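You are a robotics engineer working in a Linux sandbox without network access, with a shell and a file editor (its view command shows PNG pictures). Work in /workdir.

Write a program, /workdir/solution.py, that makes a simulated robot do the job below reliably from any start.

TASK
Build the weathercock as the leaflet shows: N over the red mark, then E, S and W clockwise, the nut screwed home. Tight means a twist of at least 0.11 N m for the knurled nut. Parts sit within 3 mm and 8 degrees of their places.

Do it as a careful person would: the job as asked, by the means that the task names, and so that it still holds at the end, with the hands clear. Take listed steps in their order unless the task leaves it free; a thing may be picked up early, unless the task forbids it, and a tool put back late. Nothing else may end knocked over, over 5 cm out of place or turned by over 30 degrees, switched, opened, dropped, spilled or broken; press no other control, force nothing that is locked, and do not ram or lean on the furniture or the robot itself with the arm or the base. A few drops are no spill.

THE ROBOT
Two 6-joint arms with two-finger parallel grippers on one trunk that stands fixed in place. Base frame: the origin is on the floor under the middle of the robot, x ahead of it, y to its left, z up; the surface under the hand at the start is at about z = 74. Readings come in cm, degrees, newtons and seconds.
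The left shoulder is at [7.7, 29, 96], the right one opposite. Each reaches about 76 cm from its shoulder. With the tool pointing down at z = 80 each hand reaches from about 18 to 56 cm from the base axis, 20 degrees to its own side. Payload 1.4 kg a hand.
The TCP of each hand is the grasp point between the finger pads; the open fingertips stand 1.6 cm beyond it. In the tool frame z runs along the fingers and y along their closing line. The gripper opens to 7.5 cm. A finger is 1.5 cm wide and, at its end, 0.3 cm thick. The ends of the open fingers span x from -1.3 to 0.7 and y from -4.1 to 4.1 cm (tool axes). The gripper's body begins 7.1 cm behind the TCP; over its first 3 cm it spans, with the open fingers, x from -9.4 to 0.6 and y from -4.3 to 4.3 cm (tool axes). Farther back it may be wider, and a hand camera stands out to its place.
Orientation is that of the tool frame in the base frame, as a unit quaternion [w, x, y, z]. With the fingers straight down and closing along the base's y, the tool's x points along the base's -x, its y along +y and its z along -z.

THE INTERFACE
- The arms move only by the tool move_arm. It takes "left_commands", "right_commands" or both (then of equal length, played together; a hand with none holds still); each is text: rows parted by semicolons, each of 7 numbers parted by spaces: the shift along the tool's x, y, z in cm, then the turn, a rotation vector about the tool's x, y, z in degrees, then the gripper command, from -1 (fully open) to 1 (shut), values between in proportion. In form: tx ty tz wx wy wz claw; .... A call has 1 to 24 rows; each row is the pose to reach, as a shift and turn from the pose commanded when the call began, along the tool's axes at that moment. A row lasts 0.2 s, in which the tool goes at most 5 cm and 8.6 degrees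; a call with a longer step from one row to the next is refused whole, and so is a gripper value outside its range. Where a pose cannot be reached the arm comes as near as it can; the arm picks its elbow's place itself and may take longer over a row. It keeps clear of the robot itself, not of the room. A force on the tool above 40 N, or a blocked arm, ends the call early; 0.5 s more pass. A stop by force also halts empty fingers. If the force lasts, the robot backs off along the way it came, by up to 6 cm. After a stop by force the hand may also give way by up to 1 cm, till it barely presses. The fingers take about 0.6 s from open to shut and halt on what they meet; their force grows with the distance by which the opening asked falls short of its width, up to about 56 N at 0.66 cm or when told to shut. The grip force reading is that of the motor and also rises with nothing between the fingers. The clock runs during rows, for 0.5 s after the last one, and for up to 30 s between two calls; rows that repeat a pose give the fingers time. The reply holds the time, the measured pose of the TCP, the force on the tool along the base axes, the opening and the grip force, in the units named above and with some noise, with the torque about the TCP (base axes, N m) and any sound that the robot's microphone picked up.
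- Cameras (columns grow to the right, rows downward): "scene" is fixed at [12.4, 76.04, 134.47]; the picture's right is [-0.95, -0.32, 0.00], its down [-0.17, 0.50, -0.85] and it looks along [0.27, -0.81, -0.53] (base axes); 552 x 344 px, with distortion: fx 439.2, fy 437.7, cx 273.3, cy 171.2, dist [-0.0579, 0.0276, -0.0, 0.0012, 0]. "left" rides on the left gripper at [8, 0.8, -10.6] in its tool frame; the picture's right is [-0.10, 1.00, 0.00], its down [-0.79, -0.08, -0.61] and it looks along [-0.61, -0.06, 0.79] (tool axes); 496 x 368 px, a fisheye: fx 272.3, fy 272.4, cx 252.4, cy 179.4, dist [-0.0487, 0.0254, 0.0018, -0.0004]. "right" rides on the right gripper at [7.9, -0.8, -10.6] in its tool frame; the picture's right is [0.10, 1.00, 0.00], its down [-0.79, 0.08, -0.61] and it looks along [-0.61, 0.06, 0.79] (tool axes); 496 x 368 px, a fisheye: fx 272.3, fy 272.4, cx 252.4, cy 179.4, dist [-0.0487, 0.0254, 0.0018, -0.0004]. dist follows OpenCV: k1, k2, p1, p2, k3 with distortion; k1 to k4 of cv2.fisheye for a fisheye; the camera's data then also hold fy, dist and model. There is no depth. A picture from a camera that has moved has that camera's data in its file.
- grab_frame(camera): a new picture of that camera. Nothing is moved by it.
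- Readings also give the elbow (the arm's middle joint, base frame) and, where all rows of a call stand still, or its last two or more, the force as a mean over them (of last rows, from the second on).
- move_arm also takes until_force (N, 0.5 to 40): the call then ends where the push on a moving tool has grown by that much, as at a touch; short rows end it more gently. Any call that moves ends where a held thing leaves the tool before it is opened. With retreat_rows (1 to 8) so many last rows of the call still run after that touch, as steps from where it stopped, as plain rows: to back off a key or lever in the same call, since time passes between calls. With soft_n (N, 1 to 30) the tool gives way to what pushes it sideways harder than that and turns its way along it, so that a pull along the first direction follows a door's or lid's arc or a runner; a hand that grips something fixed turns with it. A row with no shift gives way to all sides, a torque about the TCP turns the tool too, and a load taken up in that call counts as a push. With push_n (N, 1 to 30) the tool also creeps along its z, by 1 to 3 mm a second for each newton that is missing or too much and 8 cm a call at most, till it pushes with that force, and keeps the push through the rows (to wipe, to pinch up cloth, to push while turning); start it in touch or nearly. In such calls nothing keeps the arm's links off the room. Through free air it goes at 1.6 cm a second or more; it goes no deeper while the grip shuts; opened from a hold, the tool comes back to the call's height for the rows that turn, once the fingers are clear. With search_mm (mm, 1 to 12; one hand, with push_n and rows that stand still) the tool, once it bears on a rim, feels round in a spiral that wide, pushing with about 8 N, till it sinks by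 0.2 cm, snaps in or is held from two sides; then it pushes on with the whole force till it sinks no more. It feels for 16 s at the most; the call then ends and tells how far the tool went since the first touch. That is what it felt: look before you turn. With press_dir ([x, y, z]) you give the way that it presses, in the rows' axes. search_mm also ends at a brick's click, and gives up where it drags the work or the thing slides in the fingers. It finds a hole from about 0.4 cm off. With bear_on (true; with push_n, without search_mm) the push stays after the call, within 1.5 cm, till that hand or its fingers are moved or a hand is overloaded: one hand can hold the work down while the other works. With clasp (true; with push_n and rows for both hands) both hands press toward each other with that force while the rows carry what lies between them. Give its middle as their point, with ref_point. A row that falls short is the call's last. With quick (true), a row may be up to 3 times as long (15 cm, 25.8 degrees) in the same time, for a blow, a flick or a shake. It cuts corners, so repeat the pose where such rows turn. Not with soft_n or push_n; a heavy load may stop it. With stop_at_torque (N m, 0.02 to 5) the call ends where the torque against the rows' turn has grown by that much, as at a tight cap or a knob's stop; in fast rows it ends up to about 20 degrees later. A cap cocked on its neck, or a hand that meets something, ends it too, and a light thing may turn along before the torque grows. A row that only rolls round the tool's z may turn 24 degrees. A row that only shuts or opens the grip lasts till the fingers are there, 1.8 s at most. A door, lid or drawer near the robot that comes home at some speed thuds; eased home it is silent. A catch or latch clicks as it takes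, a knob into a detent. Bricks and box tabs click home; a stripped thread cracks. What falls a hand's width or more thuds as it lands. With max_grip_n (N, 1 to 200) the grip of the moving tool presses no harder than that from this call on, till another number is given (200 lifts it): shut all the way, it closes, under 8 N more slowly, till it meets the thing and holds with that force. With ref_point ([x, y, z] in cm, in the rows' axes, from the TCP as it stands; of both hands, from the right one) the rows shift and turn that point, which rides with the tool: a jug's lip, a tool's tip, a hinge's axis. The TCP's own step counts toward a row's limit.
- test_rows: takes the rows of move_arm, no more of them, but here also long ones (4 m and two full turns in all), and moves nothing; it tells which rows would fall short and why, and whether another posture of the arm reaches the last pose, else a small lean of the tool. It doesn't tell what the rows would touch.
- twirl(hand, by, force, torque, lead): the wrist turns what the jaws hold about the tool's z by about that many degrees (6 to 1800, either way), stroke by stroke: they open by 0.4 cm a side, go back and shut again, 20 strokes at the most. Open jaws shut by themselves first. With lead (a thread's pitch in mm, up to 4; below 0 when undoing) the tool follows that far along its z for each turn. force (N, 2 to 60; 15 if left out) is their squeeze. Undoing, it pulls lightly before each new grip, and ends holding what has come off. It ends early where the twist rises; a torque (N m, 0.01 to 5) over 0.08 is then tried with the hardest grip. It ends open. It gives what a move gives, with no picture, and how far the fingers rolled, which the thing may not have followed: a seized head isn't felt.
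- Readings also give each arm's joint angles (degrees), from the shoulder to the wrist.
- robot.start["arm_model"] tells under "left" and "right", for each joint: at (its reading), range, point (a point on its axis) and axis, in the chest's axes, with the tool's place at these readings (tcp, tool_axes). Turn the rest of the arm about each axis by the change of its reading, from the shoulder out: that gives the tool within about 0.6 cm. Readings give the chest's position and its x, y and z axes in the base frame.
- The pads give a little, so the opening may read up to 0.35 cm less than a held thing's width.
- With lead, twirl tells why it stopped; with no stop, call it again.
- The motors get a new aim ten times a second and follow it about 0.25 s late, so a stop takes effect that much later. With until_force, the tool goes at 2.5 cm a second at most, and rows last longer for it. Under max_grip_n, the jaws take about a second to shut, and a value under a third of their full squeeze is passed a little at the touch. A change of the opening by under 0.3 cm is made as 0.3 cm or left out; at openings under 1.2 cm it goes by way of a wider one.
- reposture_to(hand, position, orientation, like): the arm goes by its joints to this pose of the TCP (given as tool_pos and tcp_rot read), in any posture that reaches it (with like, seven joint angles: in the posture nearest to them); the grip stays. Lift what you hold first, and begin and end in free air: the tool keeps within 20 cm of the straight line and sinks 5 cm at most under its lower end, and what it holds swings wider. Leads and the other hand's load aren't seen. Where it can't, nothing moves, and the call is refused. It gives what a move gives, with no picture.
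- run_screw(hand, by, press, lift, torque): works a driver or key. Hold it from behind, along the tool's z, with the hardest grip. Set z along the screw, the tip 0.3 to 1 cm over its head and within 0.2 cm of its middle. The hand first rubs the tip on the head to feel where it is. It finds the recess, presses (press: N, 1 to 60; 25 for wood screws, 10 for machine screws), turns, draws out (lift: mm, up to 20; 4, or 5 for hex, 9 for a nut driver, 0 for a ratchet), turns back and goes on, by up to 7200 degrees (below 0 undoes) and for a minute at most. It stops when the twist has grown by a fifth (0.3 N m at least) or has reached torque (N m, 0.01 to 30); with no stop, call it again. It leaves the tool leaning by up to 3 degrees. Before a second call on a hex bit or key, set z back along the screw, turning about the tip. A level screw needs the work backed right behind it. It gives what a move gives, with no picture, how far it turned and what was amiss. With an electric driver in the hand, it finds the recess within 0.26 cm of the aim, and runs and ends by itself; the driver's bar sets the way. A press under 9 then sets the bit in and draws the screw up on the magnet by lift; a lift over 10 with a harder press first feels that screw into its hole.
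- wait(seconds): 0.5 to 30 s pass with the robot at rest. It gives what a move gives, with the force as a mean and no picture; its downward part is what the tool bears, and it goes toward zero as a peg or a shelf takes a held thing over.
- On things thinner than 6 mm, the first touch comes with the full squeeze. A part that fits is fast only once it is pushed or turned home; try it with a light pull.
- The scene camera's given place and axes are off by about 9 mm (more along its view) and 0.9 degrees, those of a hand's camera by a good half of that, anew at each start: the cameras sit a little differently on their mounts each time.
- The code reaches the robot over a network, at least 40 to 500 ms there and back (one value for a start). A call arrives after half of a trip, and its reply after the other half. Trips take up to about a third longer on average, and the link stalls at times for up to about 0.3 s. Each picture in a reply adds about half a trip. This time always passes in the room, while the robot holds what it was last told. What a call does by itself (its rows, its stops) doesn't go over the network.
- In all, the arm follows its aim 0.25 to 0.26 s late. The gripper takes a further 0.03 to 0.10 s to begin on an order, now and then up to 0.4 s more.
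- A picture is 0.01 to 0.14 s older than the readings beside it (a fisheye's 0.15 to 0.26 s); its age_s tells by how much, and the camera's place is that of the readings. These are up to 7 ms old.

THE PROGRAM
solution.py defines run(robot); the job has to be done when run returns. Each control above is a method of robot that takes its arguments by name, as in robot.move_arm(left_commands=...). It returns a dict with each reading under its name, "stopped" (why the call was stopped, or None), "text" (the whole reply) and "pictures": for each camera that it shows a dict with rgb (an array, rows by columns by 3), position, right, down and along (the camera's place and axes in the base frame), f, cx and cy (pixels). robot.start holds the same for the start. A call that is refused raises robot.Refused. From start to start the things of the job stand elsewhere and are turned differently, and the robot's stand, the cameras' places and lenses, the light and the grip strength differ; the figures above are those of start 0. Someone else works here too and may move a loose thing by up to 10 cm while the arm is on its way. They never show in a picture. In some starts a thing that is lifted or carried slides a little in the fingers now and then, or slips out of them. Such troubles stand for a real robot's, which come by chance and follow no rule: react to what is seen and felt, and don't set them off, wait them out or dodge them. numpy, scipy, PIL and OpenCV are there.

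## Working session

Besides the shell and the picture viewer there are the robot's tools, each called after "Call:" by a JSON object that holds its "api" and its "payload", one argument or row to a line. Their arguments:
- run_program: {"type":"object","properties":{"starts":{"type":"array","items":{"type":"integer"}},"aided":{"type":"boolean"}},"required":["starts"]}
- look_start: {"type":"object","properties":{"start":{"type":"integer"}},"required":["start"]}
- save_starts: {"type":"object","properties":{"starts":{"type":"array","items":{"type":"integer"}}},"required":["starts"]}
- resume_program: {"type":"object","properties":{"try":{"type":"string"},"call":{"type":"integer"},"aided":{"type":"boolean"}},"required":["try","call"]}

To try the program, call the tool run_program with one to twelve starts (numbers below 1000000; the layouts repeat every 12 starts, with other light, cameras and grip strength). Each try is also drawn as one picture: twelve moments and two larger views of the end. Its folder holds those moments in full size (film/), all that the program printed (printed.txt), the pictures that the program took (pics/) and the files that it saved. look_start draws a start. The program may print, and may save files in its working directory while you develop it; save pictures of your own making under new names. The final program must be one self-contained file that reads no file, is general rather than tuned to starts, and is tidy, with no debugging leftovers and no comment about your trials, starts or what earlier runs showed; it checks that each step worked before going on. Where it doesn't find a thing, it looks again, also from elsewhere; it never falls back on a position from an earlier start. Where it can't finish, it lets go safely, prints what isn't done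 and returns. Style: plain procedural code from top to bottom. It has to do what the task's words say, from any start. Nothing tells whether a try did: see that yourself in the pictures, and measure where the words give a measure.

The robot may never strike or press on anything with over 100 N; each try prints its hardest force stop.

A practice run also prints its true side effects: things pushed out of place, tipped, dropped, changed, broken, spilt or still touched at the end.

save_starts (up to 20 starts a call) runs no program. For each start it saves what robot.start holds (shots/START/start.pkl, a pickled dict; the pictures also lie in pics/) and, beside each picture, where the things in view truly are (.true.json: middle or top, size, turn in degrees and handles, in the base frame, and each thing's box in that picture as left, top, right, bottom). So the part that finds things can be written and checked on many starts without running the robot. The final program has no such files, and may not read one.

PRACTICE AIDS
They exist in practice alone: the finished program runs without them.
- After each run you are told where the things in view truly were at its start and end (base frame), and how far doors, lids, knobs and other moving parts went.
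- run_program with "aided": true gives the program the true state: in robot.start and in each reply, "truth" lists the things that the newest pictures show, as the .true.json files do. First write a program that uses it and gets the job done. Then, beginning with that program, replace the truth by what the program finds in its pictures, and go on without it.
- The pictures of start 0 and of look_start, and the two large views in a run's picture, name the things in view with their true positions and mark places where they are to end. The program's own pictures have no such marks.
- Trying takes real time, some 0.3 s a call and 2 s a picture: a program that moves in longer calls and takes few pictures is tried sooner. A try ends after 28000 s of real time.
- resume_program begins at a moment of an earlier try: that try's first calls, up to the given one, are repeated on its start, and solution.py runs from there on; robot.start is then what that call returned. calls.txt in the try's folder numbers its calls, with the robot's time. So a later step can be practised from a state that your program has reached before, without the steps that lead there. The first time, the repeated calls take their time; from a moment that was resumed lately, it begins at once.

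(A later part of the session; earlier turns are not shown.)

Call:
{"api": "run_program", "payload": {
  "starts": [25,26,27,28,29,31,32,34,35,36],
  "aided": true
}}

```text
start 25: the program ran to its end; ended at 2059 s after 939 calls; force stops 0; side effects: none; picture: runs/031_start25/film.png
truly, at the start (base frame, cm): large copper ball middle [33.4, 11.6, 76.3], turned 89.0 degrees; compass hub middle [55.3, 16.6, 75.5], turned -95.0 degrees; north arm middle [37.7, 23.0, 74.6], turned 87.0 degrees; east arm middle [64.0, 27.4, 74.6], turned -94.0 degrees; south arm middle [68.9, 37.8, 74.6], turned -120.0 degrees; west arm middle [57.7, 47.1, 74.6], turned -67.0 degrees; small copper ball middle [33.6, 1.7, 75.6], turned 136.0 degrees; bearing ring middle [44.6, -37.9, 74.4], turned 1.0 degrees; wind arrow middle [30.6, -18.8, 75.2], turned -57.0 degrees; copper cockerel middle [60.2, -30.6, 79.1], turned 125.0 degrees; knurled nut middle [41.8, -8.1, 74.6], turned 168.0 degrees; weathercock foot middle [54.0, 1.0, 83.8], turned -90.0 degrees
truly, at the end (base frame, cm): large copper ball middle [54.0, 1.0, 78.7], turned 31.0 degrees; compass hub middle [53.9, 1.0, 82.5], turned 178.0 degrees; north arm middle [47.1, 1.3, 83.0], turned 178.0 degrees; east arm middle [54.2, 7.8, 83.0], turned 88.0 degrees; south arm middle [60.7, 0.7, 83.0], turned -2.0 degrees; west arm middle [53.6, -5.9, 83.1], turned -92.0 degrees; small copper ball middle [53.9, 1.0, 85.6], turned -175.0 degrees; bearing ring middle [53.9, 0.9, 87.6], turned 7.0 degrees; wind arrow middle [54.0, 1.0, 89.2], turned -72.0 degrees; copper cockerel middle [53.7, 1.5, 96.9], turned -70.0 degrees; knurled nut middle [53.9, 1.0, 91.2], turned 169.0 degrees
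] y-91 t1
CHECKPOINT cockerel 911 cpu 253 rss 184/288
  [911] cockerel l seat t61 az-71 p5.2 c4.0 r31
  [916] in hand 0.97 [-0.   -0.02  0.07] [-0.  -0.6  0.4] s0.69/394 [-0.02 -0.   -0.11] [-0.   0.  -0.1] s0.79/1008 [ 0.01 -0.    0.  ] [ 0.  0. -0.] s0.78/457 [0.   0.01 0.01] [ 0.   0.  -0.1] s0.81/219 like 0.93 T[53.7, 1.3, 100.6] y-71 t0
  [925] over [ 0.01 -0.06  0.28] 7
  [926] touched [ 0.11 -0.02 -0.07] aim [0. 0.]
  [927] worked [0.16 0.4  0.16] by [ 0.05  0.42 -1.62] [1.31 1.12 0.65]
  [928] lower [0.21 0.24 0.11] 0.7 [6.4, -1.1, 1.6]
  [930] in hand 0.97 [-0.03 -0.02  0.14] [ 0.2 -0.3 -0.1] s0.70/370 [ 0.04 -0.12 -0.03] [ 0.   0.  -0.1] s0.80/1030 [-0.01  0.    0.  ] [ 0.  0. -0.] s0.80/507 [0.   0.01 0.  ] [ 0.  0. -0.] s0.84/250 like 0.94 T[53.7, 1.5, 96.9] y-70 t1
  [930] down [-0.   -0.01 -0.  ]
  [935] seated [-0.03  0.    0.01] [-0.2 -0.1  0.6] s0.76/366 like 0.94 T[53.7, 1.5, 96.9] y-70 t0
CHECKPOINT cockerel 937 cpu 257 rss 184/288
The weathercock is built.
cpu 257 .........................................................................................................................................................................................................................................................................................................................................................................................................................................................................................................................................................................................................................................................................................................................................................................................................................................................................................................................................................................................................................................................................................................................................................................................................................................................................................................................................................................................................................................................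...................................................................................................

start 26: the program ran to its end; ended at 2072 s after 945 calls; force stops 0; side effects: none; picture: runs/031_start26/film.png
truly, at the start (base frame, cm): large copper ball middle [38.5, 17.9, 76.3], turned -5.0 degrees; compass hub middle [50.5, 45.9, 75.5], turned 4.0 degrees; north arm middle [31.4, 24.7, 74.6], turned -6.0 degrees; east arm middle [64.3, 29.5, 74.6], turned 99.0 degrees; south arm middle [55.8, 18.5, 74.6], turned 159.0 degrees; west arm middle [39.1, 1.8, 74.6], turned 146.0 degrees; small copper ball middle [52.8, -27.5, 75.6], turned -2.0 degrees; bearing ring middle [50.5, -19.4, 74.4], turned 98.0 degrees; wind arrow middle [51.4, -41.5, 75.2], turned 17.0 degrees; copper cockerel middle [34.9, -22.8, 79.1], turned -160.0 degrees; knurled nut middle [60.4, -16.8, 74.6], turned -79.0 degrees; weathercock foot middle [54.0, 1.0, 83.8], turned -90.0 degrees
truly, at the end (base frame, cm): large copper ball middle [54.0, 1.0, 78.7], turned -37.0 degrees; compass hub middle [53.9, 0.9, 82.5], turned 2.0 degrees; north arm middle [47.2, 0.7, 83.0], turned -178.0 degrees; east arm middle [53.7, 7.7, 83.0], turned 92.0 degrees; south arm middle [60.8, 1.2, 83.0], turned 2.0 degrees; west arm middle [54.2, -6.0, 83.1], turned -88.0 degrees; small copper ball middle [53.9, 1.0, 85.6], turned -6.0 degrees; bearing ring middle [54.0, 1.0, 87.6], turned 145.0 degrees; wind arrow middle [54.0, 1.0, 89.2], turned -70.0 degrees; copper cockerel middle [53.8, 1.6, 96.9], turned -71.0 degrees; knurled nut middle [53.9, 1.0, 91.2], turned -71.0 degrees
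 [919] cockerel l seat t61 az-71 p5.2 c4.0 r32
  [925] in hand 0.94 [ 0.   -0.02  0.06] [ 0.  -0.2 -0. ] s0.71/279 [ 0.01 -0.04  0.01] [-0.  -0.  -0.1] s0.83/943 [-0.01  0.01  0.  ] [-0.   0.  -0.2] s0.79/468 [-0.01  0.   -0.  ] [ 0.  -0.  -0.2] s0.90/249 like 0.91 T[53.7, 1.3, 100.7] y-70 t0
  [931] over [ 0.   -0.02  0.3 ] 4
  [932] touched [-0.09  0.1  -0.38] aim [0. 0.]
  [933] lower [0.21 0.13 1.39] 1.0 [4.5, 1.4, 2.9]
  [934] worked [0.13 0.4  0.08] by [-0.08  0.27 -1.31] [ 0.69  1.41 -0.03]
  [934] lower [0.13 0.4  0.08] 1.6 [5.9, -3.0, 0.3]
  [936] in hand 0.94 [-0.02 -0.    0.08] [ 0.2 -0.5 -0.1] s0.64/294 [0.05 0.01 0.07] [ 0. -0.  0.] s0.85/982 [-0.01  0.01  0.  ] [-0.   0.   0.1] s0.80/500 [ 0.  0. -0.] [-0.   0.   0.2] s0.91/259 like 0.91 T[53.9, 1.5, 97.0] y-71 t2
  [936] down [-0.04  0.04  0.05]
  [941] seated [-0.02  0.03  0.03] [ 0.1 -0.3 -0.1] s0.73/317 like 0.92 T[53.8, 1.6, 96.9] y-71 t0
CHECKPOINT cockerel 943 cpu 257 rss 195/290
The weathercock is built.
cpu 258 .........................................................................................................................................................................................................................................................................................................................................................................................................................................................................................................................................................................................................................................................................................................................................................................................................................................................................................................................................................................................................................................................................................................................................................................................................................................................................................................................................................................................................................................................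...................................................................................................

start 27: the program ran to its end; ended at 2582 s after 1058 calls; force stops 0; side effects: none; picture: runs/031_start27/film.png
truly, at the start (base frame, cm): large copper ball middle [43.3, 18.2, 76.3], turned 172.0 degrees; compass hub middle [56.5, 22.2, 75.5], turned 148.0 degrees; north arm middle [70.4, 10.8, 74.6], turned 42.0 degrees; east arm middle [34.5, 33.8, 74.6], turned 129.0 degrees; south arm middle [64.3, 35.7, 74.6], turned 106.0 degrees; west arm middle [33.0, 10.2, 74.6], turned -12.0 degrees; small copper ball middle [33.0, -10.5, 75.6], turned 78.0 degrees; bearing ring middle [43.0, -40.8, 74.4], turned -53.0 degrees; wind arrow middle [47.2, -20.6, 75.2], turned 50.0 degrees; copper cockerel middle [63.1, -15.1, 79.1], turned -156.0 degrees; knurled nut middle [38.1, -1.5, 74.6], turned -34.0 degrees; weathercock foot middle [54.0, 1.0, 83.8], turned -90.0 degrees
truly, at the end (base frame, cm): large copper ball middle [53.9, 0.9, 78.7], turned 137.0 degrees; compass hub middle [53.8, 0.9, 82.5], turned 90.0 degrees; north arm middle [47.0, 0.8, 83.0], turned -180.0 degrees; east arm middle [53.8, 7.7, 83.0], turned 90.0 degrees; south arm middle [60.6, 0.9, 83.0], turned 0.0 degrees; west arm middle [53.9, -6.0, 83.1], turned -90.0 degrees; small copper ball middle [53.8, 0.9, 85.6], turned 128.0 degrees; bearing ring middle [53.9, 0.9, 87.6], turned 25.0 degrees; wind arrow middle [53.8, 0.9, 89.2], turned -72.0 degrees; copper cockerel middle [53.7, 1.5, 96.9], turned -72.0 degrees; knurled nut middle [53.8, 0.9, 91.2], turned -55.0 degrees
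 [ 0.4 -0.5 -1.4] s0.75/128 like 0.93 T[28.9, -6.4, 82.6] y-91 t2
CHECKPOINT cockerel 1035 cpu 308 rss 199/290
  [1035] cockerel l seat t56 az-71 p5.2 c4.0 r29
  [1040] in hand 0.96 [-0.03 -0.03  0.08] [-0.   0.8  0.2] s0.68/334 [ 0.06  0.03 -0.05] [ 0.  -0.   0.4] s0.85/1022 [ 0.   -0.01 -0.  ] [-0.   0.  -0.4] s0.82/484 [-0.01  0.   -0.  ] [-0.   0.  -0.8] s0.93/220 like 0.94 T[53.6, 1.2, 100.5] y-72 t1
  [1044] over [-0.01  0.02  0.17] 2
  [1045] touched [ 0.03  0.01 -0.33] aim [0. 0.]
  [1047] lower [ 0.12  0.   -0.04] 0.5 [-4.3, 1.9, 0.4]
  [1049] in hand 0.96 [-0.02 -0.02  0.1 ] [ 0.  -0.   0.2] s0.67/354 [ 0.02 -0.15 -0.07] [-0.  -0.   0.2] s0.85/1024 [-0.01  0.   -0.  ] [ 0.   0.  -0.3] s0.81/527 [ 0.  0. -0.] [-0.   0.  -0.2] s0.92/243 like 0.93 T[53.7, 1.5, 96.9] y-72 t0
  [1049] down [0.06 0.   0.01]
  [1054] seated [0.02 0.02 0.04] [-0.1 -0.4 -0.1] s0.73/333 like 0.93 T[53.7, 1.5, 96.9] y-72 t0
CHECKPOINT cockerel 1056 cpu 312 rss 200/290
The weathercock is built.
cpu 312 .........................................................................................................................................................................................................................................................................................................................................................................................................................................................................................................................................................................................................................................................................................................................................................................................................................................................................................................................................................................................................................................................................................................................................................................................................................................................................................................................................................................................................................................................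...................................................................................................

start 28: the program ran to its end; ended at 2386 s after 945 calls; force stops 0; side effects: none; picture: runs/031_start28/film.png
truly, at the start (base frame, cm): large copper ball middle [32.9, 15.4, 76.3], turned -123.0 degrees; compass hub middle [61.1, 11.0, 75.5], turned 81.0 degrees; north arm middle [48.9, 13.4, 74.6], turned 84.0 degrees; east arm middle [69.9, 33.5, 74.6], turned -124.0 degrees; south arm middle [34.6, 5.3, 74.6], turned 134.0 degrees; west arm middle [52.2, 32.9, 75.7], turned 28.0 degrees; small copper ball middle [38.0, -46.0, 75.6], turned -51.0 degrees; bearing ring middle [49.0, -28.9, 74.4], turned 64.0 degrees; wind arrow middle [37.4, -18.3, 75.2], turned -157.0 degrees; copper cockerel middle [70.6, -35.3, 79.1], turned -83.0 degrees; knurled nut middle [54.4, -16.8, 74.6], turned -105.0 degrees; weathercock foot middle [54.0, -4.0, 83.8], turned -90.0 degrees
truly, at the end (base frame, cm): large copper ball middle [54.1, -4.0, 78.7], turned -15.0 degrees; compass hub middle [54.0, -4.0, 82.5], turned 92.0 degrees; north arm middle [47.2, -4.2, 83.0], turned -178.0 degrees; east arm middle [53.8, 2.8, 83.0], turned 92.0 degrees; south arm middle [60.8, -3.8, 83.0], turned 2.0 degrees; west arm middle [54.2, -10.9, 83.1], turned -88.0 degrees; small copper ball middle [54.0, -4.0, 85.6], turned -44.0 degrees; bearing ring middle [54.0, -4.0, 87.6], turned 54.0 degrees; wind arrow middle [54.0, -4.0, 89.2], turned -71.0 degrees; copper cockerel middle [53.8, -3.5, 96.9], turned -67.0 degrees; knurled nut middle [54.0, -4.0, 91.2], turned -127.0 degrees
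CHECKPOINT cockerel 921 cpu 274 rss 188/289
  [921] cockerel l seat t64 az-66 p5.2 c4.2 r34
  [927] in hand 0.97 [-0.05 -0.02  0.16] [ 0.3 -0.9 -0. ] s0.70/355 [ 0.08 -0.06 -0.04] [-0. -0.  0.] s0.81/1145 [-0.01 -0.01 -0.02] [-0.   0.   0.1] s0.78/617 [ 0.   -0.02 -0.01] [-0.   0.   0.3] s0.88/167 like 0.93 T[53.9, -3.5, 100.7] y-67 t1
  [932] over [0.   0.03 0.32] 3
  [933] touched [-0.05 -0.02 -0.26] aim [0. 0.]
  [934] worked [-0.04  0.24  0.11] by [ 0.01  0.25 -1.48] [1.44 0.97 0.29]
  [934] lower [-0.04  0.24  0.11] 1.8 [6.0, -3.9, -0.9]
  [936] in hand 0.97 [-0.01 -0.01  0.08] [ 0.2 -0.2 -0. ] s0.64/344 [-0.03 -0.01  0.01] [-0. -0. -0.] s0.83/1180 [ 0.01  0.   -0.01] [-0.  0.  0.] s0.79/666 [ 0.   -0.01 -0.  ] [-0.   0.   0.1] s0.92/212 like 0.92 T[53.8, -3.6, 97.0] y-67 t2
  [936] down [-0.07  0.03  0.1 ]
  [941] seated [-0.03  0.    0.11] [0.3 0.2 0.6] s0.67/357 like 0.92 T[53.8, -3.5, 96.9] y-67 t0
CHECKPOINT cockerel 943 cpu 277 rss 189/289
The weathercock is built.
cpu 277 .........................................................................................................................................................................................................................................................................................................................................................................................................................................................................................................................................................................................................................................................................................................................................................................................................................................................................................................................................................................................................................................................................................................................................................................................................................................................................................................................................................................................................................................................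...................................................................................................

start 29: the program ran to its end; ended at 3282 s after 1306 calls; force stops 0; side effects: none; picture: runs/031_start29/film.png
truly, at the start (base frame, cm): large copper ball middle [35.7, 14.5, 76.3], turned 57.0 degrees; compass hub middle [44.2, 33.2, 75.5], turned 142.0 degrees; north arm middle [43.1, 47.5, 74.6], turned -69.0 degrees; east arm middle [69.2, 32.5, 74.6], turned 175.0 degrees; south arm middle [75.1, 42.6, 74.6], turned -157.0 degrees; west arm middle [59.1, 31.3, 74.6], turned 71.0 degrees; small copper ball middle [35.8, 3.5, 75.6], turned -87.0 degrees; bearing ring middle [49.5, 0.5, 74.4], turned 151.0 degrees; wind arrow middle [48.1, -24.2, 75.2], turned -161.0 degrees; copper cockerel middle [62.5, -1.7, 79.1], turned -129.0 degrees; knurled nut middle [43.9, -3.0, 74.6], turned 65.0 degrees
truly, at the end (base frame, cm): large copper ball middle [59.0, 15.9, 78.7], turned -144.0 degrees; compass hub middle [59.0, 16.0, 82.5], turned 175.0 degrees; north arm middle [52.2, 16.5, 83.0], turned 175.0 degrees; east arm middle [59.5, 22.7, 83.0], turned 85.0 degrees; south arm middle [65.8, 15.4, 83.0], turned -5.0 degrees; west arm middle [58.4, 9.1, 83.1], turned -95.0 degrees; small copper ball middle [58.9, 16.0, 85.6], turned -17.0 degrees; bearing ring middle [59.0, 15.9, 87.6], turned 145.0 degrees; wind arrow middle [59.0, 16.0, 89.2], turned -73.0 degrees; copper cockerel middle [58.8, 16.5, 96.9], turned -71.0 degrees; knurled nut middle [59.0, 16.0, 91.2], turned 66.0 degrees
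 0.3  1.  -1.1] s0.73/189 like 0.95 T[39.3, 20.9, 83.0] y-88 t1
CHECKPOINT cockerel 1276 cpu 374 rss 178/291
  [1276] cockerel l seat t57 az-73 p5.2 c4.0 r21
  [1282] in hand 0.96 [ 0.   -0.01  0.08] [ 0.1 -1.1 -0. ] s0.70/391 [ 0.13  0.26 -0.02] [-0.   0.   0.2] s0.80/1184 [ 0.01  0.01 -0.  ] [ 0.  -0.  -0.3] s0.78/653 [0.01 0.   0.01] [-0.   0.  -0.2] s0.92/177 like 0.95 T[58.7, 16.4, 100.7] y-71 t0
  [1291] over [ 0.09 -0.    0.3 ] 7
  [1292] touched [-0.08 -0.01 -0.45] aim [0. 0.]
  [1295] lower [ 0.04 -0.04 -0.03] 0.2 [7.3, 2.1, 5.7]
  [1297] in hand 0.96 [-0.   -0.    0.01] [ 0.1 -0.3 -0. ] s0.66/390 [-0.01 -0.08 -0.03] [-0. -0.  0.] s0.80/1218 [ 0.01  0.01 -0.  ] [ 0.   0.  -0.1] s0.77/707 [-0. -0.  0.] [-0.   0.  -0.3] s0.89/197 like 0.93 T[58.8, 16.5, 96.9] y-71 t0
  [1297] down [ 0.03 -0.01 -0.  ]
  [1302] seated [-0.01  0.01  0.02] [-0.1 -0.1 -0.1] s0.75/409 like 0.93 T[58.8, 16.5, 96.9] y-71 t0
CHECKPOINT cockerel 1304 cpu 376 rss 179/291
The weathercock is built.
cpu 376 .........................................................................................................................................................................................................................................................................................................................................................................................................................................................................................................................................................................................................................................................................................................................................................................................................................................................................................................................................................................................................................................................................................................................................................................................................................................................................................................................................................................................................................................................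...................................................................................................

start 31: the program ran to its end; ended at 2397 s after 1007 calls; force stops 0; side effects: none; picture: runs/031_start31/film.png
truly, at the start (base frame, cm): large copper ball middle [46.0, 16.6, 76.3], turned -11.0 degrees; compass hub middle [35.1, -4.5, 75.5], turned 60.0 degrees; north arm middle [65.8, 33.9, 74.6], turned 69.0 degrees; east arm middle [31.5, 28.8, 74.6], turned -51.0 degrees; south arm middle [36.1, 10.0, 74.6], turned 124.0 degrees; west arm middle [56.1, 17.5, 74.6], turned 46.0 degrees; small copper ball middle [45.0, -32.5, 75.6], turned 42.0 degrees; bearing ring middle [46.3, -25.7, 74.4], turned 45.0 degrees; wind arrow middle [38.1, -16.1, 75.2], turned 2.0 degrees; copper cockerel middle [66.6, -18.9, 79.1], turned 100.0 degrees; knurled nut middle [53.3, -34.0, 74.6], turned -119.0 degrees
truly, at the end (base frame, cm): large copper ball middle [53.9, 1.0, 78.7], turned -25.0 degrees; compass hub middle [53.9, 0.9, 82.5], turned 89.0 degrees; north arm middle [47.1, 1.1, 83.0], turned 179.0 degrees; east arm middle [54.0, 7.7, 83.0], turned 89.0 degrees; south arm middle [60.7, 0.7, 83.0], turned -1.0 degrees; west arm middle [53.7, -6.0, 83.1], turned -91.0 degrees; small copper ball middle [53.8, 1.0, 85.6], turned 27.0 degrees; bearing ring middle [53.9, 0.9, 87.6], turned 111.0 degrees; wind arrow middle [53.9, 0.9, 89.2], turned -72.0 degrees; copper cockerel middle [53.7, 1.5, 96.9], turned -78.0 degrees; knurled nut middle [53.9, 1.0, 91.2], turned -41.0 degrees
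0.11] [-0.4  1.1 -0.5] s0.63/128 like 0.95 T[26.1, 10.9, 79.1] y115 t97
CHECKPOINT cockerel 984 cpu 267 rss 174/290
  [984] cockerel l seat t89 az14 p1.1 c5.2 r21
  [990] in hand 3.12 [ 0.06 -0.01 -0.01] [ 4.2  0.5 -0.1] s0.69/239 [-0.1  -0.06  0.13] [ 0. -0.  0.] s0.83/1150 [ 0.   -0.01 -0.01] [0.  0.  0.1] s0.78/423 [ 0.    0.01 -0.01] [-0.   0.   0.3] s0.87/397 like 0.90 T[53.7, 1.1, 100.0] y-80 t1
  [993] over [-0.01  0.03  0.23] 1
  [994] touched [-0.07  0.1  -0.49] aim [0. 0.]
  [995] lower [-0.06  0.12 -0.07] 0.9 [-0.7, 1.9, 0.7]
  [997] in hand 3.12 [-0.05 -0.01  0.03] [ 0.9 -0.1 -0. ] s0.68/199 [-0.   -0.01 -0.03] [-0.   0.  -0.2] s0.81/1216 [ 0.   -0.02 -0.02] [-0. -0. -0.] s0.79/451 [ 0.01  0.03 -0.02] [ 0.   0.  -0.1] s0.83/364 like 0.89 T[53.7, 1.5, 96.9] y-75 t1
  [997] down [-0.08  0.02  0.03]
  [1002] seated [ 0.02 -0.01  0.03] [-0.1  0.  -2.6] s0.74/346 like 0.92 T[53.7, 1.5, 96.9] y-78 t0
CHECKPOINT cockerel 1004 cpu 271 rss 174/290
The weathercock is built.
cpu 271 .........................................................................................................................................................................................................................................................................................................................................................................................................................................................................................................................................................................................................................................................................................................................................................................................................................................................................................................................................................................................................................................................................................................................................................................................................................................................................................................................................................................................................................................................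...................................................................................................

start 32: the program ran to its end; ended at 2555 s after 1014 calls; force stops 0; side effects: none; picture: runs/031_start32/film.png
truly, at the start (base frame, cm): large copper ball middle [45.9, 24.7, 76.3], turned -114.0 degrees; compass hub middle [56.7, 20.4, 75.5], turned -30.0 degrees; north arm middle [35.4, 19.4, 74.6], turned -138.0 degrees; east arm middle [66.4, 21.5, 74.6], turned 91.0 degrees; south arm middle [39.2, 40.9, 74.6], turned -34.0 degrees; west arm middle [42.4, 9.3, 74.6], turned -179.0 degrees; small copper ball middle [45.8, -30.3, 75.6], turned -20.0 degrees; bearing ring middle [45.9, -17.2, 74.4], turned 144.0 degrees; wind arrow middle [27.3, -25.6, 75.2], turned -44.0 degrees; copper cockerel middle [70.8, -28.6, 79.1], turned -125.0 degrees; knurled nut middle [60.1, -13.0, 74.6], turned 95.0 degrees; weathercock foot middle [54.0, 1.0, 83.8], turned -90.0 degrees
truly, at the end (base frame, cm): large copper ball middle [53.9, 0.9, 78.7], turned -143.0 degrees; compass hub middle [53.9, 1.0, 82.5], turned -88.0 degrees; north arm middle [47.1, 0.7, 83.0], turned -178.0 degrees; east arm middle [53.6, 7.7, 83.0], turned 92.0 degrees; south arm middle [60.7, 1.2, 83.0], turned 2.0 degrees; west arm middle [54.2, -5.9, 83.1], turned -88.0 degrees; small copper ball middle [53.9, 0.9, 85.6], turned -34.0 degrees; bearing ring middle [53.9, 1.0, 87.6], turned 120.0 degrees; wind arrow middle [53.9, 0.9, 89.2], turned -76.0 degrees; copper cockerel middle [53.7, 0.4, 96.9], turned 79.0 degrees; knurled nut middle [53.9, 1.0, 91.2], turned 87.0 degrees
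ockerel 992 cpu 268 rss 192/290
  [992] cockerel l seat30 t86 az-11 p1.1 c5.2 r34
  [998] in hand 3.11 [-0.05 -0.02  0.1 ] [-0.  -0.9 -0.2] s0.72/239 [ 0.2   0.02 -0.05] [ 0.  -0.  -0.3] s0.78/1255 [ 0.01  0.   -0.01] [-0.  -0.   0.4] s0.71/521 [-0.   -0.01  0.01] [-0.  -0.   0.5] s0.85/376 like 0.89 T[53.6, 0.9, 100.1] y81 t1
  [1001] over [0.03 0.01 0.37] 1
  [1002] touched [ 0.1  -0.03 -0.29] aim [0. 0.]
  [1003] worked [-0.08  0.27 -0.09] by [-0.18  0.3  -1.64] [ 1.23  2.29 -0.02]
  [1003] lower [-0.08  0.27 -0.09] 2.6 [-0.4, 1.4, 0.7]
  [1005] in hand 3.11 [-0.02 -0.   -0.01] [-0.5 -0.4  0.2] s0.70/211 [0.   0.   0.02] [-0.  -0.  -0.2] s0.77/1421 [ 0.01  0.01 -0.04] [0.  0.  0.2] s0.71/616 [-0.    0.02 -0.02] [ 0.  -0.   0.1] s0.84/395 like 0.89 T[53.9, 0.3, 96.9] y79 t2
  [1005] down [-0.15  0.08  0.03]
  [1010] seated [-0.06  0.    0.04] [-0.  -0.2  0.2] s0.76/310 like 0.93 T[53.7, 0.4, 96.9] y79 t0
CHECKPOINT cockerel 1012 cpu 272 rss 192/290
The weathercock is built.
cpu 272 .........................................................................................................................................................................................................................................................................................................................................................................................................................................................................................................................................................................................................................................................................................................................................................................................................................................................................................................................................................................................................................................................................................................................................................................................................................................................................................................................................................................................................................................................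...................................................................................................

start 34: the program ran to its end; ended at 2117 s after 957 calls; force stops 0; side effects: none; picture: runs/031_start34/film.png
truly, at the start (base frame, cm): large copper ball middle [25.7, 21.1, 76.3], turned 50.0 degrees; compass hub middle [51.3, 17.3, 75.5], turned 147.0 degrees; north arm middle [47.8, 40.7, 74.6], turned -14.0 degrees; east arm middle [41.0, 24.5, 75.8], turned 86.0 degrees; south arm middle [67.4, 36.9, 74.6], turned 116.0 degrees; west arm middle [34.6, 25.1, 74.6], turned -146.0 degrees; small copper ball middle [68.8, -12.2, 75.6], turned -83.0 degrees; bearing ring middle [35.4, -6.5, 74.4], turned 166.0 degrees; wind arrow middle [34.5, -38.9, 75.2], turned -178.0 degrees; copper cockerel middle [48.1, -25.3, 79.1], turned 2.0 degrees; knurled nut middle [52.5, -19.0, 74.6], turned -13.0 degrees
truly, at the end (base frame, cm): large copper ball middle [54.0, 0.9, 78.7], turned 63.0 degrees; compass hub middle [54.0, 1.0, 82.5], turned 89.0 degrees; north arm middle [47.2, 1.1, 83.0], turned 179.0 degrees; east arm middle [54.2, 7.8, 83.0], turned 89.0 degrees; south arm middle [60.8, 0.8, 83.0], turned -1.0 degrees; west arm middle [53.8, -5.9, 83.1], turned -91.0 degrees; small copper ball middle [54.0, 1.0, 85.6], turned -65.0 degrees; bearing ring middle [54.0, 1.0, 87.6], turned 103.0 degrees; wind arrow middle [54.0, 1.0, 89.2], turned -71.0 degrees; copper cockerel middle [53.8, 1.6, 96.9], turned -72.0 degrees; knurled nut middle [54.0, 1.0, 91.2], turned 26.0 degrees
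, 82.5] y-54 t2
CHECKPOINT cockerel 936 cpu 237 rss 194/289
  [936] cockerel l seat t60 az-71 p5.2 c4.0 r31
  [942] in hand 0.96 [-0.03 -0.02  0.14] [-0.   0.   0.1] s0.73/250 [-0.05  0.02 -0.02] [0. 0. 0.] s0.85/977 [-0.01 -0.    0.  ] [ 0. -0. -0.] s0.83/465 [-0.    0.02 -0.01] [-0.  -0.  -0.3] s0.88/252 like 0.90 T[54.1, 1.4, 100.8] y-72 t0
  [944] over [ 0.04 -0.01  0.26] 0
  [945] touched [ 0.05  0.02 -0.3 ] aim [0. 0.]
  [946] worked [0.05 0.32 0.07] by [ 0.    0.29 -1.49] [1.37 0.47 0.32]
  [946] lower [0.05 0.32 0.07] 1.5 [6.8, -2.0, -0.1]
  [948] in hand 0.96 [-0.02 -0.02  0.1 ] [ 0.2 -0.6 -0.2] s0.68/294 [ 0.04 -0.01  0.03] [ 0. -0.  0.] s0.83/1035 [-0. -0.  0.] [ 0. -0.  0.] s0.80/528 [ 0.01  0.01 -0.  ] [-0.  -0.   0.1] s0.87/284 like 0.91 T[53.8, 1.5, 97.0] y-72 t1
  [948] down [-0.04  0.04  0.07]
  [953] seated [-0.01  0.03  0.03] [-0.  -0.3  0.2] s0.75/304 like 0.93 T[53.8, 1.6, 96.9] y-72 t0
CHECKPOINT cockerel 955 cpu 240 rss 195/289
The weathercock is built.
cpu 240 .........................................................................................................................................................................................................................................................................................................................................................................................................................................................................................................................................................................................................................................................................................................................................................................................................................................................................................................................................................................................................................................................................................................................................................................................................................................................................................................................................................................................................................................................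...................................................................................................

start 35: the program ran to its end; ended at 2451 s after 943 calls; force stops 0; side effects: none; picture: runs/031_start35/film.png
truly, at the start (base frame, cm): large copper ball middle [47.4, 25.3, 76.3], turned -47.0 degrees; compass hub middle [57.6, 26.2, 75.5], turned 173.0 degrees; north arm middle [63.0, 39.2, 74.6], turned 61.0 degrees; east arm middle [47.8, 50.3, 75.8], turned 65.0 degrees; south arm middle [38.9, 35.1, 74.6], turned -37.0 degrees; west arm middle [33.5, 10.4, 74.6], turned -90.0 degrees; small copper ball middle [38.5, -3.0, 75.6], turned -31.0 degrees; bearing ring middle [67.6, -19.3, 74.4], turned -133.0 degrees; wind arrow middle [47.1, -10.9, 75.2], turned -79.0 degrees; copper cockerel middle [60.4, -5.5, 79.1], turned -114.0 degrees; knurled nut middle [37.9, -29.2, 74.6], turned -120.0 degrees; weathercock foot middle [54.0, 11.0, 83.8], turned -90.0 degrees
truly, at the end (base frame, cm): large copper ball middle [53.8, 10.9, 78.7], turned -61.0 degrees; compass hub middle [53.8, 11.0, 82.5], turned 175.0 degrees; north arm middle [47.1, 11.6, 83.0], turned 175.0 degrees; east arm middle [54.5, 17.7, 83.0], turned 85.0 degrees; south arm middle [60.7, 10.4, 83.0], turned -5.0 degrees; west arm middle [53.2, 4.1, 83.1], turned -95.0 degrees; small copper ball middle [53.8, 10.9, 85.6], turned 30.0 degrees; bearing ring middle [53.8, 11.0, 87.6], turned -72.0 degrees; wind arrow middle [53.9, 11.0, 89.2], turned -73.0 degrees; copper cockerel middle [53.7, 11.5, 96.9], turned -69.0 degrees; knurled nut middle [53.8, 11.0, 91.2], turned -142.0 degrees
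 [ 0.2  0.1 -1. ] s0.78/129 like 0.89 T[39.4, -20.1, 82.6] y-90 t2
CHECKPOINT cockerel 915 cpu 316 rss 165/289
  [915] cockerel l seat t56 az-68 p5.2 c4.0 r33
  [921] in hand 0.96 [-0.07 -0.02  0.26] [-0.   0.5 -0.3] s0.72/338 [0.09 0.1  0.08] [-0.   0.  -0.5] s0.81/1168 [-0.01 -0.02 -0.01] [-0.  -0.   0.9] s0.79/616 [-0.    0.   -0.02] [0.  0.  1.3] s0.87/175 like 0.94 T[53.8, 11.3, 100.4] y-68 t1
  [930] over [ 0.01 -0.    0.25] 7
  [931] touched [-0.01  0.02 -0.32] aim [0. 0.]
  [932] lower [-0.03  0.08 -0.  ] 0.3 [-0.2, 0.2, 0.8]
  [934] in hand 0.96 [ 0.01 -0.02 -0.01] [ 0.4 -0.4  0.3] s0.65/330 [ 0.   -0.    0.01] [-0.   0.  -0.8] s0.82/1230 [-0.01 -0.01 -0.01] [ 0.  -0.   0.7] s0.80/688 [ 0.01 -0.01 -0.01] [ 0.  -0.   0.9] s0.86/231 like 0.93 T[53.6, 11.5, 96.9] y-69 t0
  [934] down [-0.    0.03  0.1 ]
  [939] seated [ 0.01 -0.    0.11] [-0.  -0.4  1.3] s0.69/363 like 0.93 T[53.7, 11.5, 96.9] y-69 t0
CHECKPOINT cockerel 941 cpu 319 rss 166/289
The weathercock is built.
cpu 319 .........................................................................................................................................................................................................................................................................................................................................................................................................................................................................................................................................................................................................................................................................................................................................................................................................................................................................................................................................................................................................................................................................................................................................................................................................................................................................................................................................................................................................................................................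...................................................................................................

start 36: the program ran to its end; ended at 2187 s after 943 calls; force stops 0; side effects: none; picture: runs/031_start36/film.png
truly, at the start (base frame, cm): large copper ball middle [54.5, 34.2, 76.3], turned -177.0 degrees; compass hub middle [29.0, -3.4, 75.5], turned -35.0 degrees; north arm middle [60.9, 13.8, 74.6], turned 27.0 degrees; east arm middle [44.9, 14.4, 74.6], turned -1.0 degrees; south arm middle [34.9, 16.6, 74.6], turned -29.0 degrees; west arm middle [43.0, -3.2, 74.6], turned -67.0 degrees; small copper ball middle [47.5, -29.6, 75.6], turned 73.0 degrees; bearing ring middle [55.6, -23.0, 74.4], turned -138.0 degrees; wind arrow middle [27.9, -21.9, 75.2], turned 45.0 degrees; copper cockerel middle [64.9, -26.6, 79.1], turned -64.0 degrees; knurled nut middle [59.1, -15.2, 74.6], turned -43.0 degrees; weathercock foot middle [54.0, -4.0, 83.8], turned -90.0 degrees
truly, at the end (base frame, cm): large copper ball middle [54.0, -4.0, 78.7], turned -178.0 degrees; compass hub middle [54.0, -4.0, 82.5], turned 90.0 degrees; north arm middle [47.3, -4.0, 83.0], turned 180.0 degrees; east arm middle [54.0, 2.7, 83.0], turned 90.0 degrees; south arm middle [60.9, -4.1, 83.0], turned 0.0 degrees; west arm middle [54.0, -11.0, 83.1], turned -90.0 degrees; small copper ball middle [54.1, -4.0, 85.6], turned 149.0 degrees; bearing ring middle [54.0, -4.0, 87.6], turned -76.0 degrees; wind arrow middle [54.0, -4.0, 89.2], turned -69.0 degrees; copper cockerel middle [53.8, -3.5, 96.9], turned -69.0 degrees; knurled nut middle [54.0, -4.0, 91.2], turned -23.0 degrees
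OINT cockerel 915 cpu 274 rss 193/290
  [915] cockerel l seat t60 az-70 p5.2 c4.0 r29
  [920] in hand 0.97 [-0.05 -0.03  0.25] [ 0.1 -0.4  0.1] s0.71/318 [-0.06  0.03  0.  ] [ 0.   0.  -0.6] s0.85/962 [ 0.01 -0.01 -0.  ] [-0.   0.   0.9] s0.85/443 [ 0.01  0.   -0.  ] [ 0.  -0.   0.8] s0.89/231 like 0.94 T[54.0, -3.8, 100.6] y-68 t0
  [928] over [-0.01  0.01  0.21] 6
  [929] touched [ 0.15 -0.12  0.15] aim [0. 0.]
  [930] worked [0.05 0.14 0.39] by [-0.09  0.27 -1.61] [1.41 1.34 0.09]
  [932] lower [ 0.03 -0.18 -0.02] 0.7 [0.3, 0.3, 4.7]
  [934] in hand 0.97 [-0.02  0.    0.02] [ 0.2 -0.1 -0.2] s0.64/321 [ 0.01 -0.13 -0.02] [-0.   0.  -0.8] s0.84/1034 [ 0.   -0.   -0.01] [-0.  -0.   0.6] s0.84/501 [ 0.02  0.   -0.01] [0.  0.  0.5] s0.88/293 like 0.92 T[53.9, -3.5, 96.9] y-69 t1
  [934] down [ 0.02 -0.08  0.01]
  [939] seated [-0.01 -0.04  0.02] [-0.2 -0.2  1.2] s0.70/333 like 0.93 T[53.8, -3.5, 96.9] y-69 t0
CHECKPOINT cockerel 941 cpu 277 rss 194/290
The weathercock is built.
cpu 277 .........................................................................................................................................................................................................................................................................................................................................................................................................................................................................................................................................................................................................................................................................................................................................................................................................................................................................................................................................................................................................................................................................................................................................................................................................................................................................................................................................................................................................................................................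...................................................................................................
```

```bash
cd /workdir; for s in 25 26 27 28 29 31 32 34 35 36; do echo "== $s"; grep -E 'Trouble|!!|rethought|aside|no room|nut is home|Traceback' runs/031_start$s/printed.txt | cut -c1-200; grep -E 'CHECKPOINT' runs/031_start$s/printed.txt | awk '{printf "%s ", $2}'; echo; done
```

```text
== 25
The nut is home; it held a twist of 0.26 N m.
surveyed large large hub hub N N N N E E E E S S S S W W W W small small ring ring arrow arrow nut nut screwing cockerel cockerel cockerel cockerel 
== 26
The nut is home; it held a twist of 0.34 N m.
surveyed large large hub hub N N N N E E E E S S S S W W W W small small ring ring arrow arrow arrow arrow nut nut screwing cockerel cockerel cockerel cockerel 
== 27
!! call 334 stopped in row 6 (left hand): the held thing left the tool; the commanded pose is now the measured one []
Trouble: the left arm did not get there (stopped in row 6 (left hand): the held thing left the tool; the commanded pose is now the measured one).
The nut is home; it held a twist of 0.25 N m.
surveyed large large hub hub N N N N N N E E E E trouble surveyed S S S S W W W W small small ring ring arrow arrow arrow arrow nut nut screwing cockerel cockerel cockerel cockerel 
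== 28
The nut is home; it held a twist of 0.21 N m.
surveyed large large hub hub N N N N E E E E S S S S W W W W W W small small ring ring arrow arrow nut nut screwing cockerel cockerel cockerel cockerel cockerel cockerel 
== 29
!! call 184 stopped in row 10 (left hand): the held thing left the tool; the commanded pose is now the measured one []
Trouble: the left arm did not get there (stopped in row 10 (left hand): the held thing left the tool; the commanded pose is now the measured one).
  [408] cockerel aside r start t51 az49 p5.2 c0.0 r29 > r rest(g 38,19) t51 az90 p5.2 c0.0 r30
  [418] cockerel aside r rest(g 38,19) t50 az90 p5.2 c4.0 r30
!! call 485 stopped in row 6 (right hand): the held thing left the tool; the commanded pose is now the measured one []
Trouble: the right arm did not get there (stopped in row 6 (right hand): the held thing left the tool; the commanded pose is now the measured one).
!! call 574 stopped in row 7 (right hand): the held thing left the tool; the commanded pose is now the measured one []
Trouble: the right arm did not get there (stopped in row 7 (right hand): the held thing left the tool; the commanded pose is now the measured one).
Trouble: the nut is not where it was.
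The nut is home; it held a twist of 0.31 N m.
surveyed large large hub hub E trouble surveyed E E E E E E N N N N cockerel cockerel S S S S S trouble surveyed trouble surveyed S S W W W W small small ring ring arrow arrow nut nut trouble surveyed screwing cockerel cockerel 
== 31
The nut is home; it held a twist of 0.25 N m.
!! call 890 stopped in row 18 (right hand): the held thing left the tool; the commanded pose is now the measured one []
Trouble: the right arm did not get there (stopped in row 18 (right hand): the held thing left the tool; the commanded pose is now the measured one).
surveyed large large hub hub N N N N E E E E S S S S W W W W W W small small ring ring arrow arrow nut nut screwing cockerel trouble surveyed cockerel cockerel 
== 32
The nut is home; it held a twist of 0.24 N m.
!! call 888 stopped in row 4 (right hand): the held thing left the tool; the commanded pose is now the measured one []
Trouble: the right arm did not get there (stopped in row 4 (right hand): the held thing left the tool; the commanded pose is now the measured one).
surveyed large large large large hub hub N N N N E E E E S S W W W W small small ring ring arrow arrow nut nut screwing cockerel trouble surveyed cockerel cockerel 
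== 34
Trouble: the arrow is not where it was.
The nut is home; it held a twist of 0.22 N m.
surveyed large large hub hub N N N N E E S S S S W W W W small small ring ring trouble surveyed arrow arrow nut nut screwing cockerel cockerel cockerel cockerel 
== 35
  [275] W aside l start t5 az103 p0.0 c0.8 r48 > l rest(g 26,23) t5 az144 p0.0 c0.8 r41
  [286] W aside l rest(g 26,23) t5 az140 p0.0 c4.8 r41
  [294] arrow aside l start t52 az-79 p1.2 c0.2 r36 > l rest(g 46,-16) t52 az-36 p1.2 c0.2 r33
  [305] arrow aside l rest(g 46,-16) t53 az-36 p1.2 c4.2 r33
  [313] cockerel aside r start t39 az65 p5.2 c0.2 r21 > r rest(g 38,-21) t39 az90 p5.2 c0.2 r34
  [325] cockerel aside r rest(g 38,-21) t38 az90 p5.2 c4.2 r35
The nut is home; it held a twist of 0.22 N m.
surveyed large large hub hub N N N N E E W W S arrow arrow S cockerel cockerel S S S S S S S W W W W small small ring ring arrow arrow nut nut screwing cockerel cockerel 
== 36
  [507] no room
The nut is home; it held a twist of 0.31 N m.
surveyed large large hub hub N N N N E E E E S S W W W W W W small small ring ring arrow arrow arrow arrow arrow nut nut screwing cockerel cockerel cockerel cockerel 
```

View /workdir/runs/031_start32/film.png

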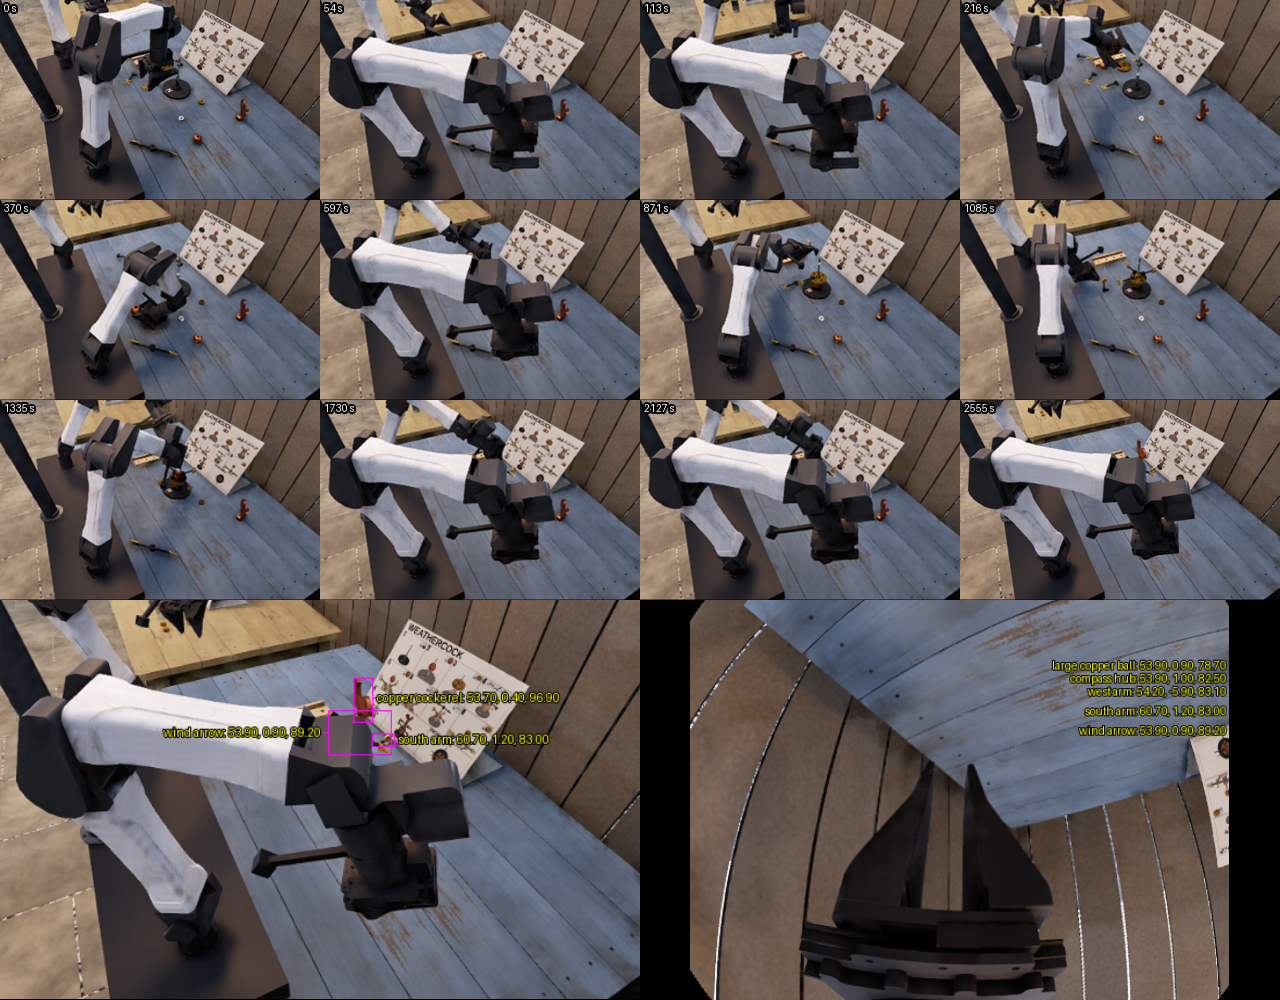

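```bash
cd /workdir; echo; grep -n -B14 -A6 '!! call' runs/031_start27/printed.txt | cut -c1-260
```

```text
103-  [292] E r seat t89 az5 p2.2 c5.3 r24
104-  [299] in hand 0.5 [ 0.   -0.    0.01] [-0.2 -0.4  0.1] s0.82/219 [ 0.17 -0.07 -0.01] [ 0.   0.  -0.2] s0.69/996 [-0.02 -0.01 -0.  ] [-0.  -0.  -0.1] s0.66/665 like 0.84 T[53.6, 7.5, 86.5] y90 t1
105-  [308] over [-0.02  0.04  0.11] 7
106-  [309] touched [ 0.02  0.05 -0.04] aim [0. 0.]
107-  [310] worked [ 0.04 -0.01  0.16] by [ 0.02 -0.06 -1.4 ] [-1.49  1.69  0.8 ]
108-  [311] lower [ 0.13 -0.04  0.01] 0.4 [-2.2, -2.4, 2.9]
109-  [313] in hand 0.5 [ 0.01 -0.01 -0.01] [-0.2 -0.2 -0.2] s0.83/125 [0.02 0.07 0.01] [ 0. -0.  0.] s0.72/986 [-0.03  0.   -0.01] [-0.   0.   0.8] s0.69/592 like 0.81 T[53.8, 7.6, 83.2] y90 t0
110-  [313] down [0.1  0.04 0.08]
111-  [318] seated [-0.07  0.05 -0.02] [-0.6 -1.8  0.1] s0.86/175 like 0.78 T[53.8, 7.7, 83.0] y91 t2
112-CHECKPOINT E 320 cpu 212 rss 159/290
113-  [320] S l start t38 az10 p0.1 c8.0 r31 > l rest(back 37,18) t38 az-73 p0.1 c8.0 r43 > l rest(back 37,18) t11 az22 p2.2 c3.5 r46 > l seat t90 az-71 p2.2 c3.5 r18
114-  [324] seen 5.0 [ 0.04  0.05 -0.01] [-0.   0.   0.6] s0.85/143 like 0.90 T[64.3, 35.7, 74.6] y106 t90
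115-  [326] seen 2.0 [ 0.02  0.01 -0.01] [0.1 0.1 0.2] s0.85/275 like 0.91 T[64.3, 35.7, 74.6] y106 t90
116-  [333] off [ 0.15  0.07 -0.01  0.01  1.07  0.47] gap 1.46 1.6 [ 0.21  0.03 -0.04]
117:!! call 334 stopped in row 6 (left hand): the held thing left the tool; the commanded pose is now the measured one []
118-Trouble: the left arm did not get there (stopped in row 6 (left hand): the held thing left the tool; the commanded pose is now the measured one).
119-CHECKPOINT trouble 334 cpu 219 rss 160/290
120-  [422] known foot 2.46
121-  [422] known leaflet 2.09
122-  [422] known rack 2.28
123-  [422] known W 2.46
```

```bash
cd /workdir; grep -n -B10 -A8 '!! call' runs/031_start29/printed.txt | grep -v known | cut -c1-260; grep -n -B8 -A3 'nut is not' runs/031_start29/printed.txt | cut -c1-260
```

```text
45-  [165] down [-0.05  0.03 -0.04]
46-  [170] seated [-0.01  0.02 -0.03] [ 0.1 -0.2  1.1] s0.81/401 like 0.89 T[59.0, 16.0, 82.5] y180 t0
47-CHECKPOINT hub 172 cpu 135 rss 167/290
48-  [172] E l start t53 az-7 p0.0 c0.8 r22 > l rest(back 28,-10) t53 az-85 p0.0 c0.8 r47 > r rest(back 28,-10) t27 az95 p3.0 c4.0 r42 > r seat t90 az30 p3.0 c4.0 r14
49-  [177] seen 5.0 [ 0.17  0.01 -0.02] [-0.   0.1  0.1] s0.88/245 like 0.86 T[69.2, 32.5, 74.6] y175 t90
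50-  [179] seen 2.0 [ 0.02  0.03 -0.03] [-0.   0.1  0.1] s0.87/492 like 0.91 T[69.2, 32.5, 74.6] y175 t90
51-  [181] off [ 0.07  0.06  0.06 -0.01  0.1   0.05] gap 3.15 3.2 [0.13 0.09 0.06]
52-  [183] in hand 3.15 [-0.02 -0.02  0.02] [-0.8 -0.1 -0.4] s0.82/225 like 0.93 T[69.0, 32.4, 78.2] y176 t90
53-CHECKPOINT E 183 cpu 175 rss 153/290
54-  [183] E l rest(back 28,-10) t52 az-86 p0.0 c4.8 r47 > r rest(back 28,-10) t27 az95 p3.0 c4.0 r42 > r seat t90 az30 p3.0 c4.0 r14
55:!! call 184 stopped in row 10 (left hand): the held thing left the tool; the commanded pose is now the measured one []
56-Trouble: the left arm did not get there (stopped in row 10 (left hand): the held thing left the tool; the commanded pose is now the measured one).
57-CHECKPOINT trouble 184 cpu 179 rss 150/290
--
165-CHECKPOINT S 463 cpu 271 rss 161/290
166-  [463] S l rest(front 29,-9) t49 az-77 p2.2 c7.5 r43 > r rest(front 29,-9) t39 az104 p4.0 c5.5 r39 > r seat t90 az45 p4.0 c5.5 r13
167-  [466] in hand 0.48 [-0.04 -0.    0.05] [-0.1 -0.  -0.2] s0.85/190 like 0.93 T[29.5, -5.2, 78.5] y105 t90
168-  [468] lower [-0.11  0.03 -0.18] 0.3 [-0.6, -0.8, 1.9]
169-  [472] lies [-0.17  0.13 -0.07] [ 0.1 -0.  -0.3] s0.83/226 like 0.84 T[29.4, -5.4, 74.6] y104 t90
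170-CHECKPOINT S 472 cpu 274 rss 162/290
171-  [472] S r start t39 az103 p4.0 c5.5 r38 > r seat t90 az45 p4.0 c5.5 r13
172-  [479] seen 5.0 [-0.11  0.25  0.01] [ 0. -0. -0.] s0.72/202 like 0.78 T[29.4, -5.4, 74.6] y104 t90
173-  [481] seen 2.0 [ 0.    0.05 -0.01] [-0.   0.   0.1] s0.69/402 like 0.66 T[29.4, -5.4, 74.6] y104 t90
174-  [484] off [ 0.01 -0.01  0.06 -0.11  0.07 -0.04] gap 0.48 0.5 [-0.02 -0.05  0.05]
175:!! call 485 stopped in row 6 (right hand): the held thing left the tool; the commanded pose is now the measured one []
176-Trouble: the right arm did not get there (stopped in row 6 (right hand): the held thing left the tool; the commanded pose is now the measured one).
177-CHECKPOINT trouble 485 cpu 275 rss 162/290
187-  [565] found S [27.22 -5.64 74.54] 3.03  up [-0.08 -1.    0.  ] T[29.0, -5.3, 74.6] y102 t90
188-CHECKPOINT surveyed 565 cpu 292 rss 162/290
189-  [565] S r start t31 az101 p3.0 c4.0 r39 > r seat t90 az54 p3.0 c4.0 r11
190-  [569] seen 5.0 [0.06 0.15 0.  ] [-0. -0.  0.] s0.75/218 like 0.84 T[29.0, -5.3, 74.6] y102 t90
191-  [571] seen 2.0 [ 0.02  0.   -0.01] [-0.1 -0.   0.1] s0.67/416 like 0.73 T[29.0, -5.3, 74.6] y102 t90
192-  [573] off [-0.01 -0.05 -0.09 -0.04 -0.11 -0.22] gap 0.48 0.5 [-0.02 -0.06 -0.02]
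193:!! call 574 stopped in row 7 (right hand): the held thing left the tool; the commanded pose is now the measured one []
194-Trouble: the right arm did not get there (stopped in row 7 (right hand): the held thing left the tool; the commanded pose is now the measured one).
195-CHECKPOINT trouble 574 cpu 295 rss 165/290
307-  [886] touched [ 0.14 -0.01 -0.19] aim [0. 0.]
308-  [887] worked [-0.13 -0.07  0.98] by [-0.27 -0.06 -1.13] [ 0.04  1.15 -0.17]
309-  [888] lower [-0.07 -0.06 -0.14] 0.4 [-0.8, 0.0, 2.6]
310-  [890] in hand 2.5 [-0.    0.03 -0.13] [-0.  0. -0.] s0.93/98 [-0.07  0.08  0.05] [-0.  -0.   0.2] s0.79/1761 [-0.01  0.02 -0.01] [ 0. -0. -0.] s0.79/876 [ 0.04 -0.03  0.01] [-0.   0.  -0.4] s0.83/506 like 0.71 T[59.0, 16.0, 91.9] y57 t0
311-  [890] down [-0.03 -0.04 -0.02]
312-  [895] seated [-0.01 -0.04 -0.01] [-0.1  0.   0.2] s0.85/119 like 0.71 T[59.0, 16.0, 91.9] y57 t0
313-CHECKPOINT nut 897 cpu 352 rss 174/290
314-  [900] nut 17.39 s0.27 T[59.0, 16.0, 91.9] y57 t0 T[59.0, 16.0, 83.8] y-90 t0
315:Trouble: the nut is not where it was.
316-CHECKPOINT trouble 900 cpu 352 rss 174/290
317-  [982] known foot 2.24
318-  [982] known leaflet 2.00
```

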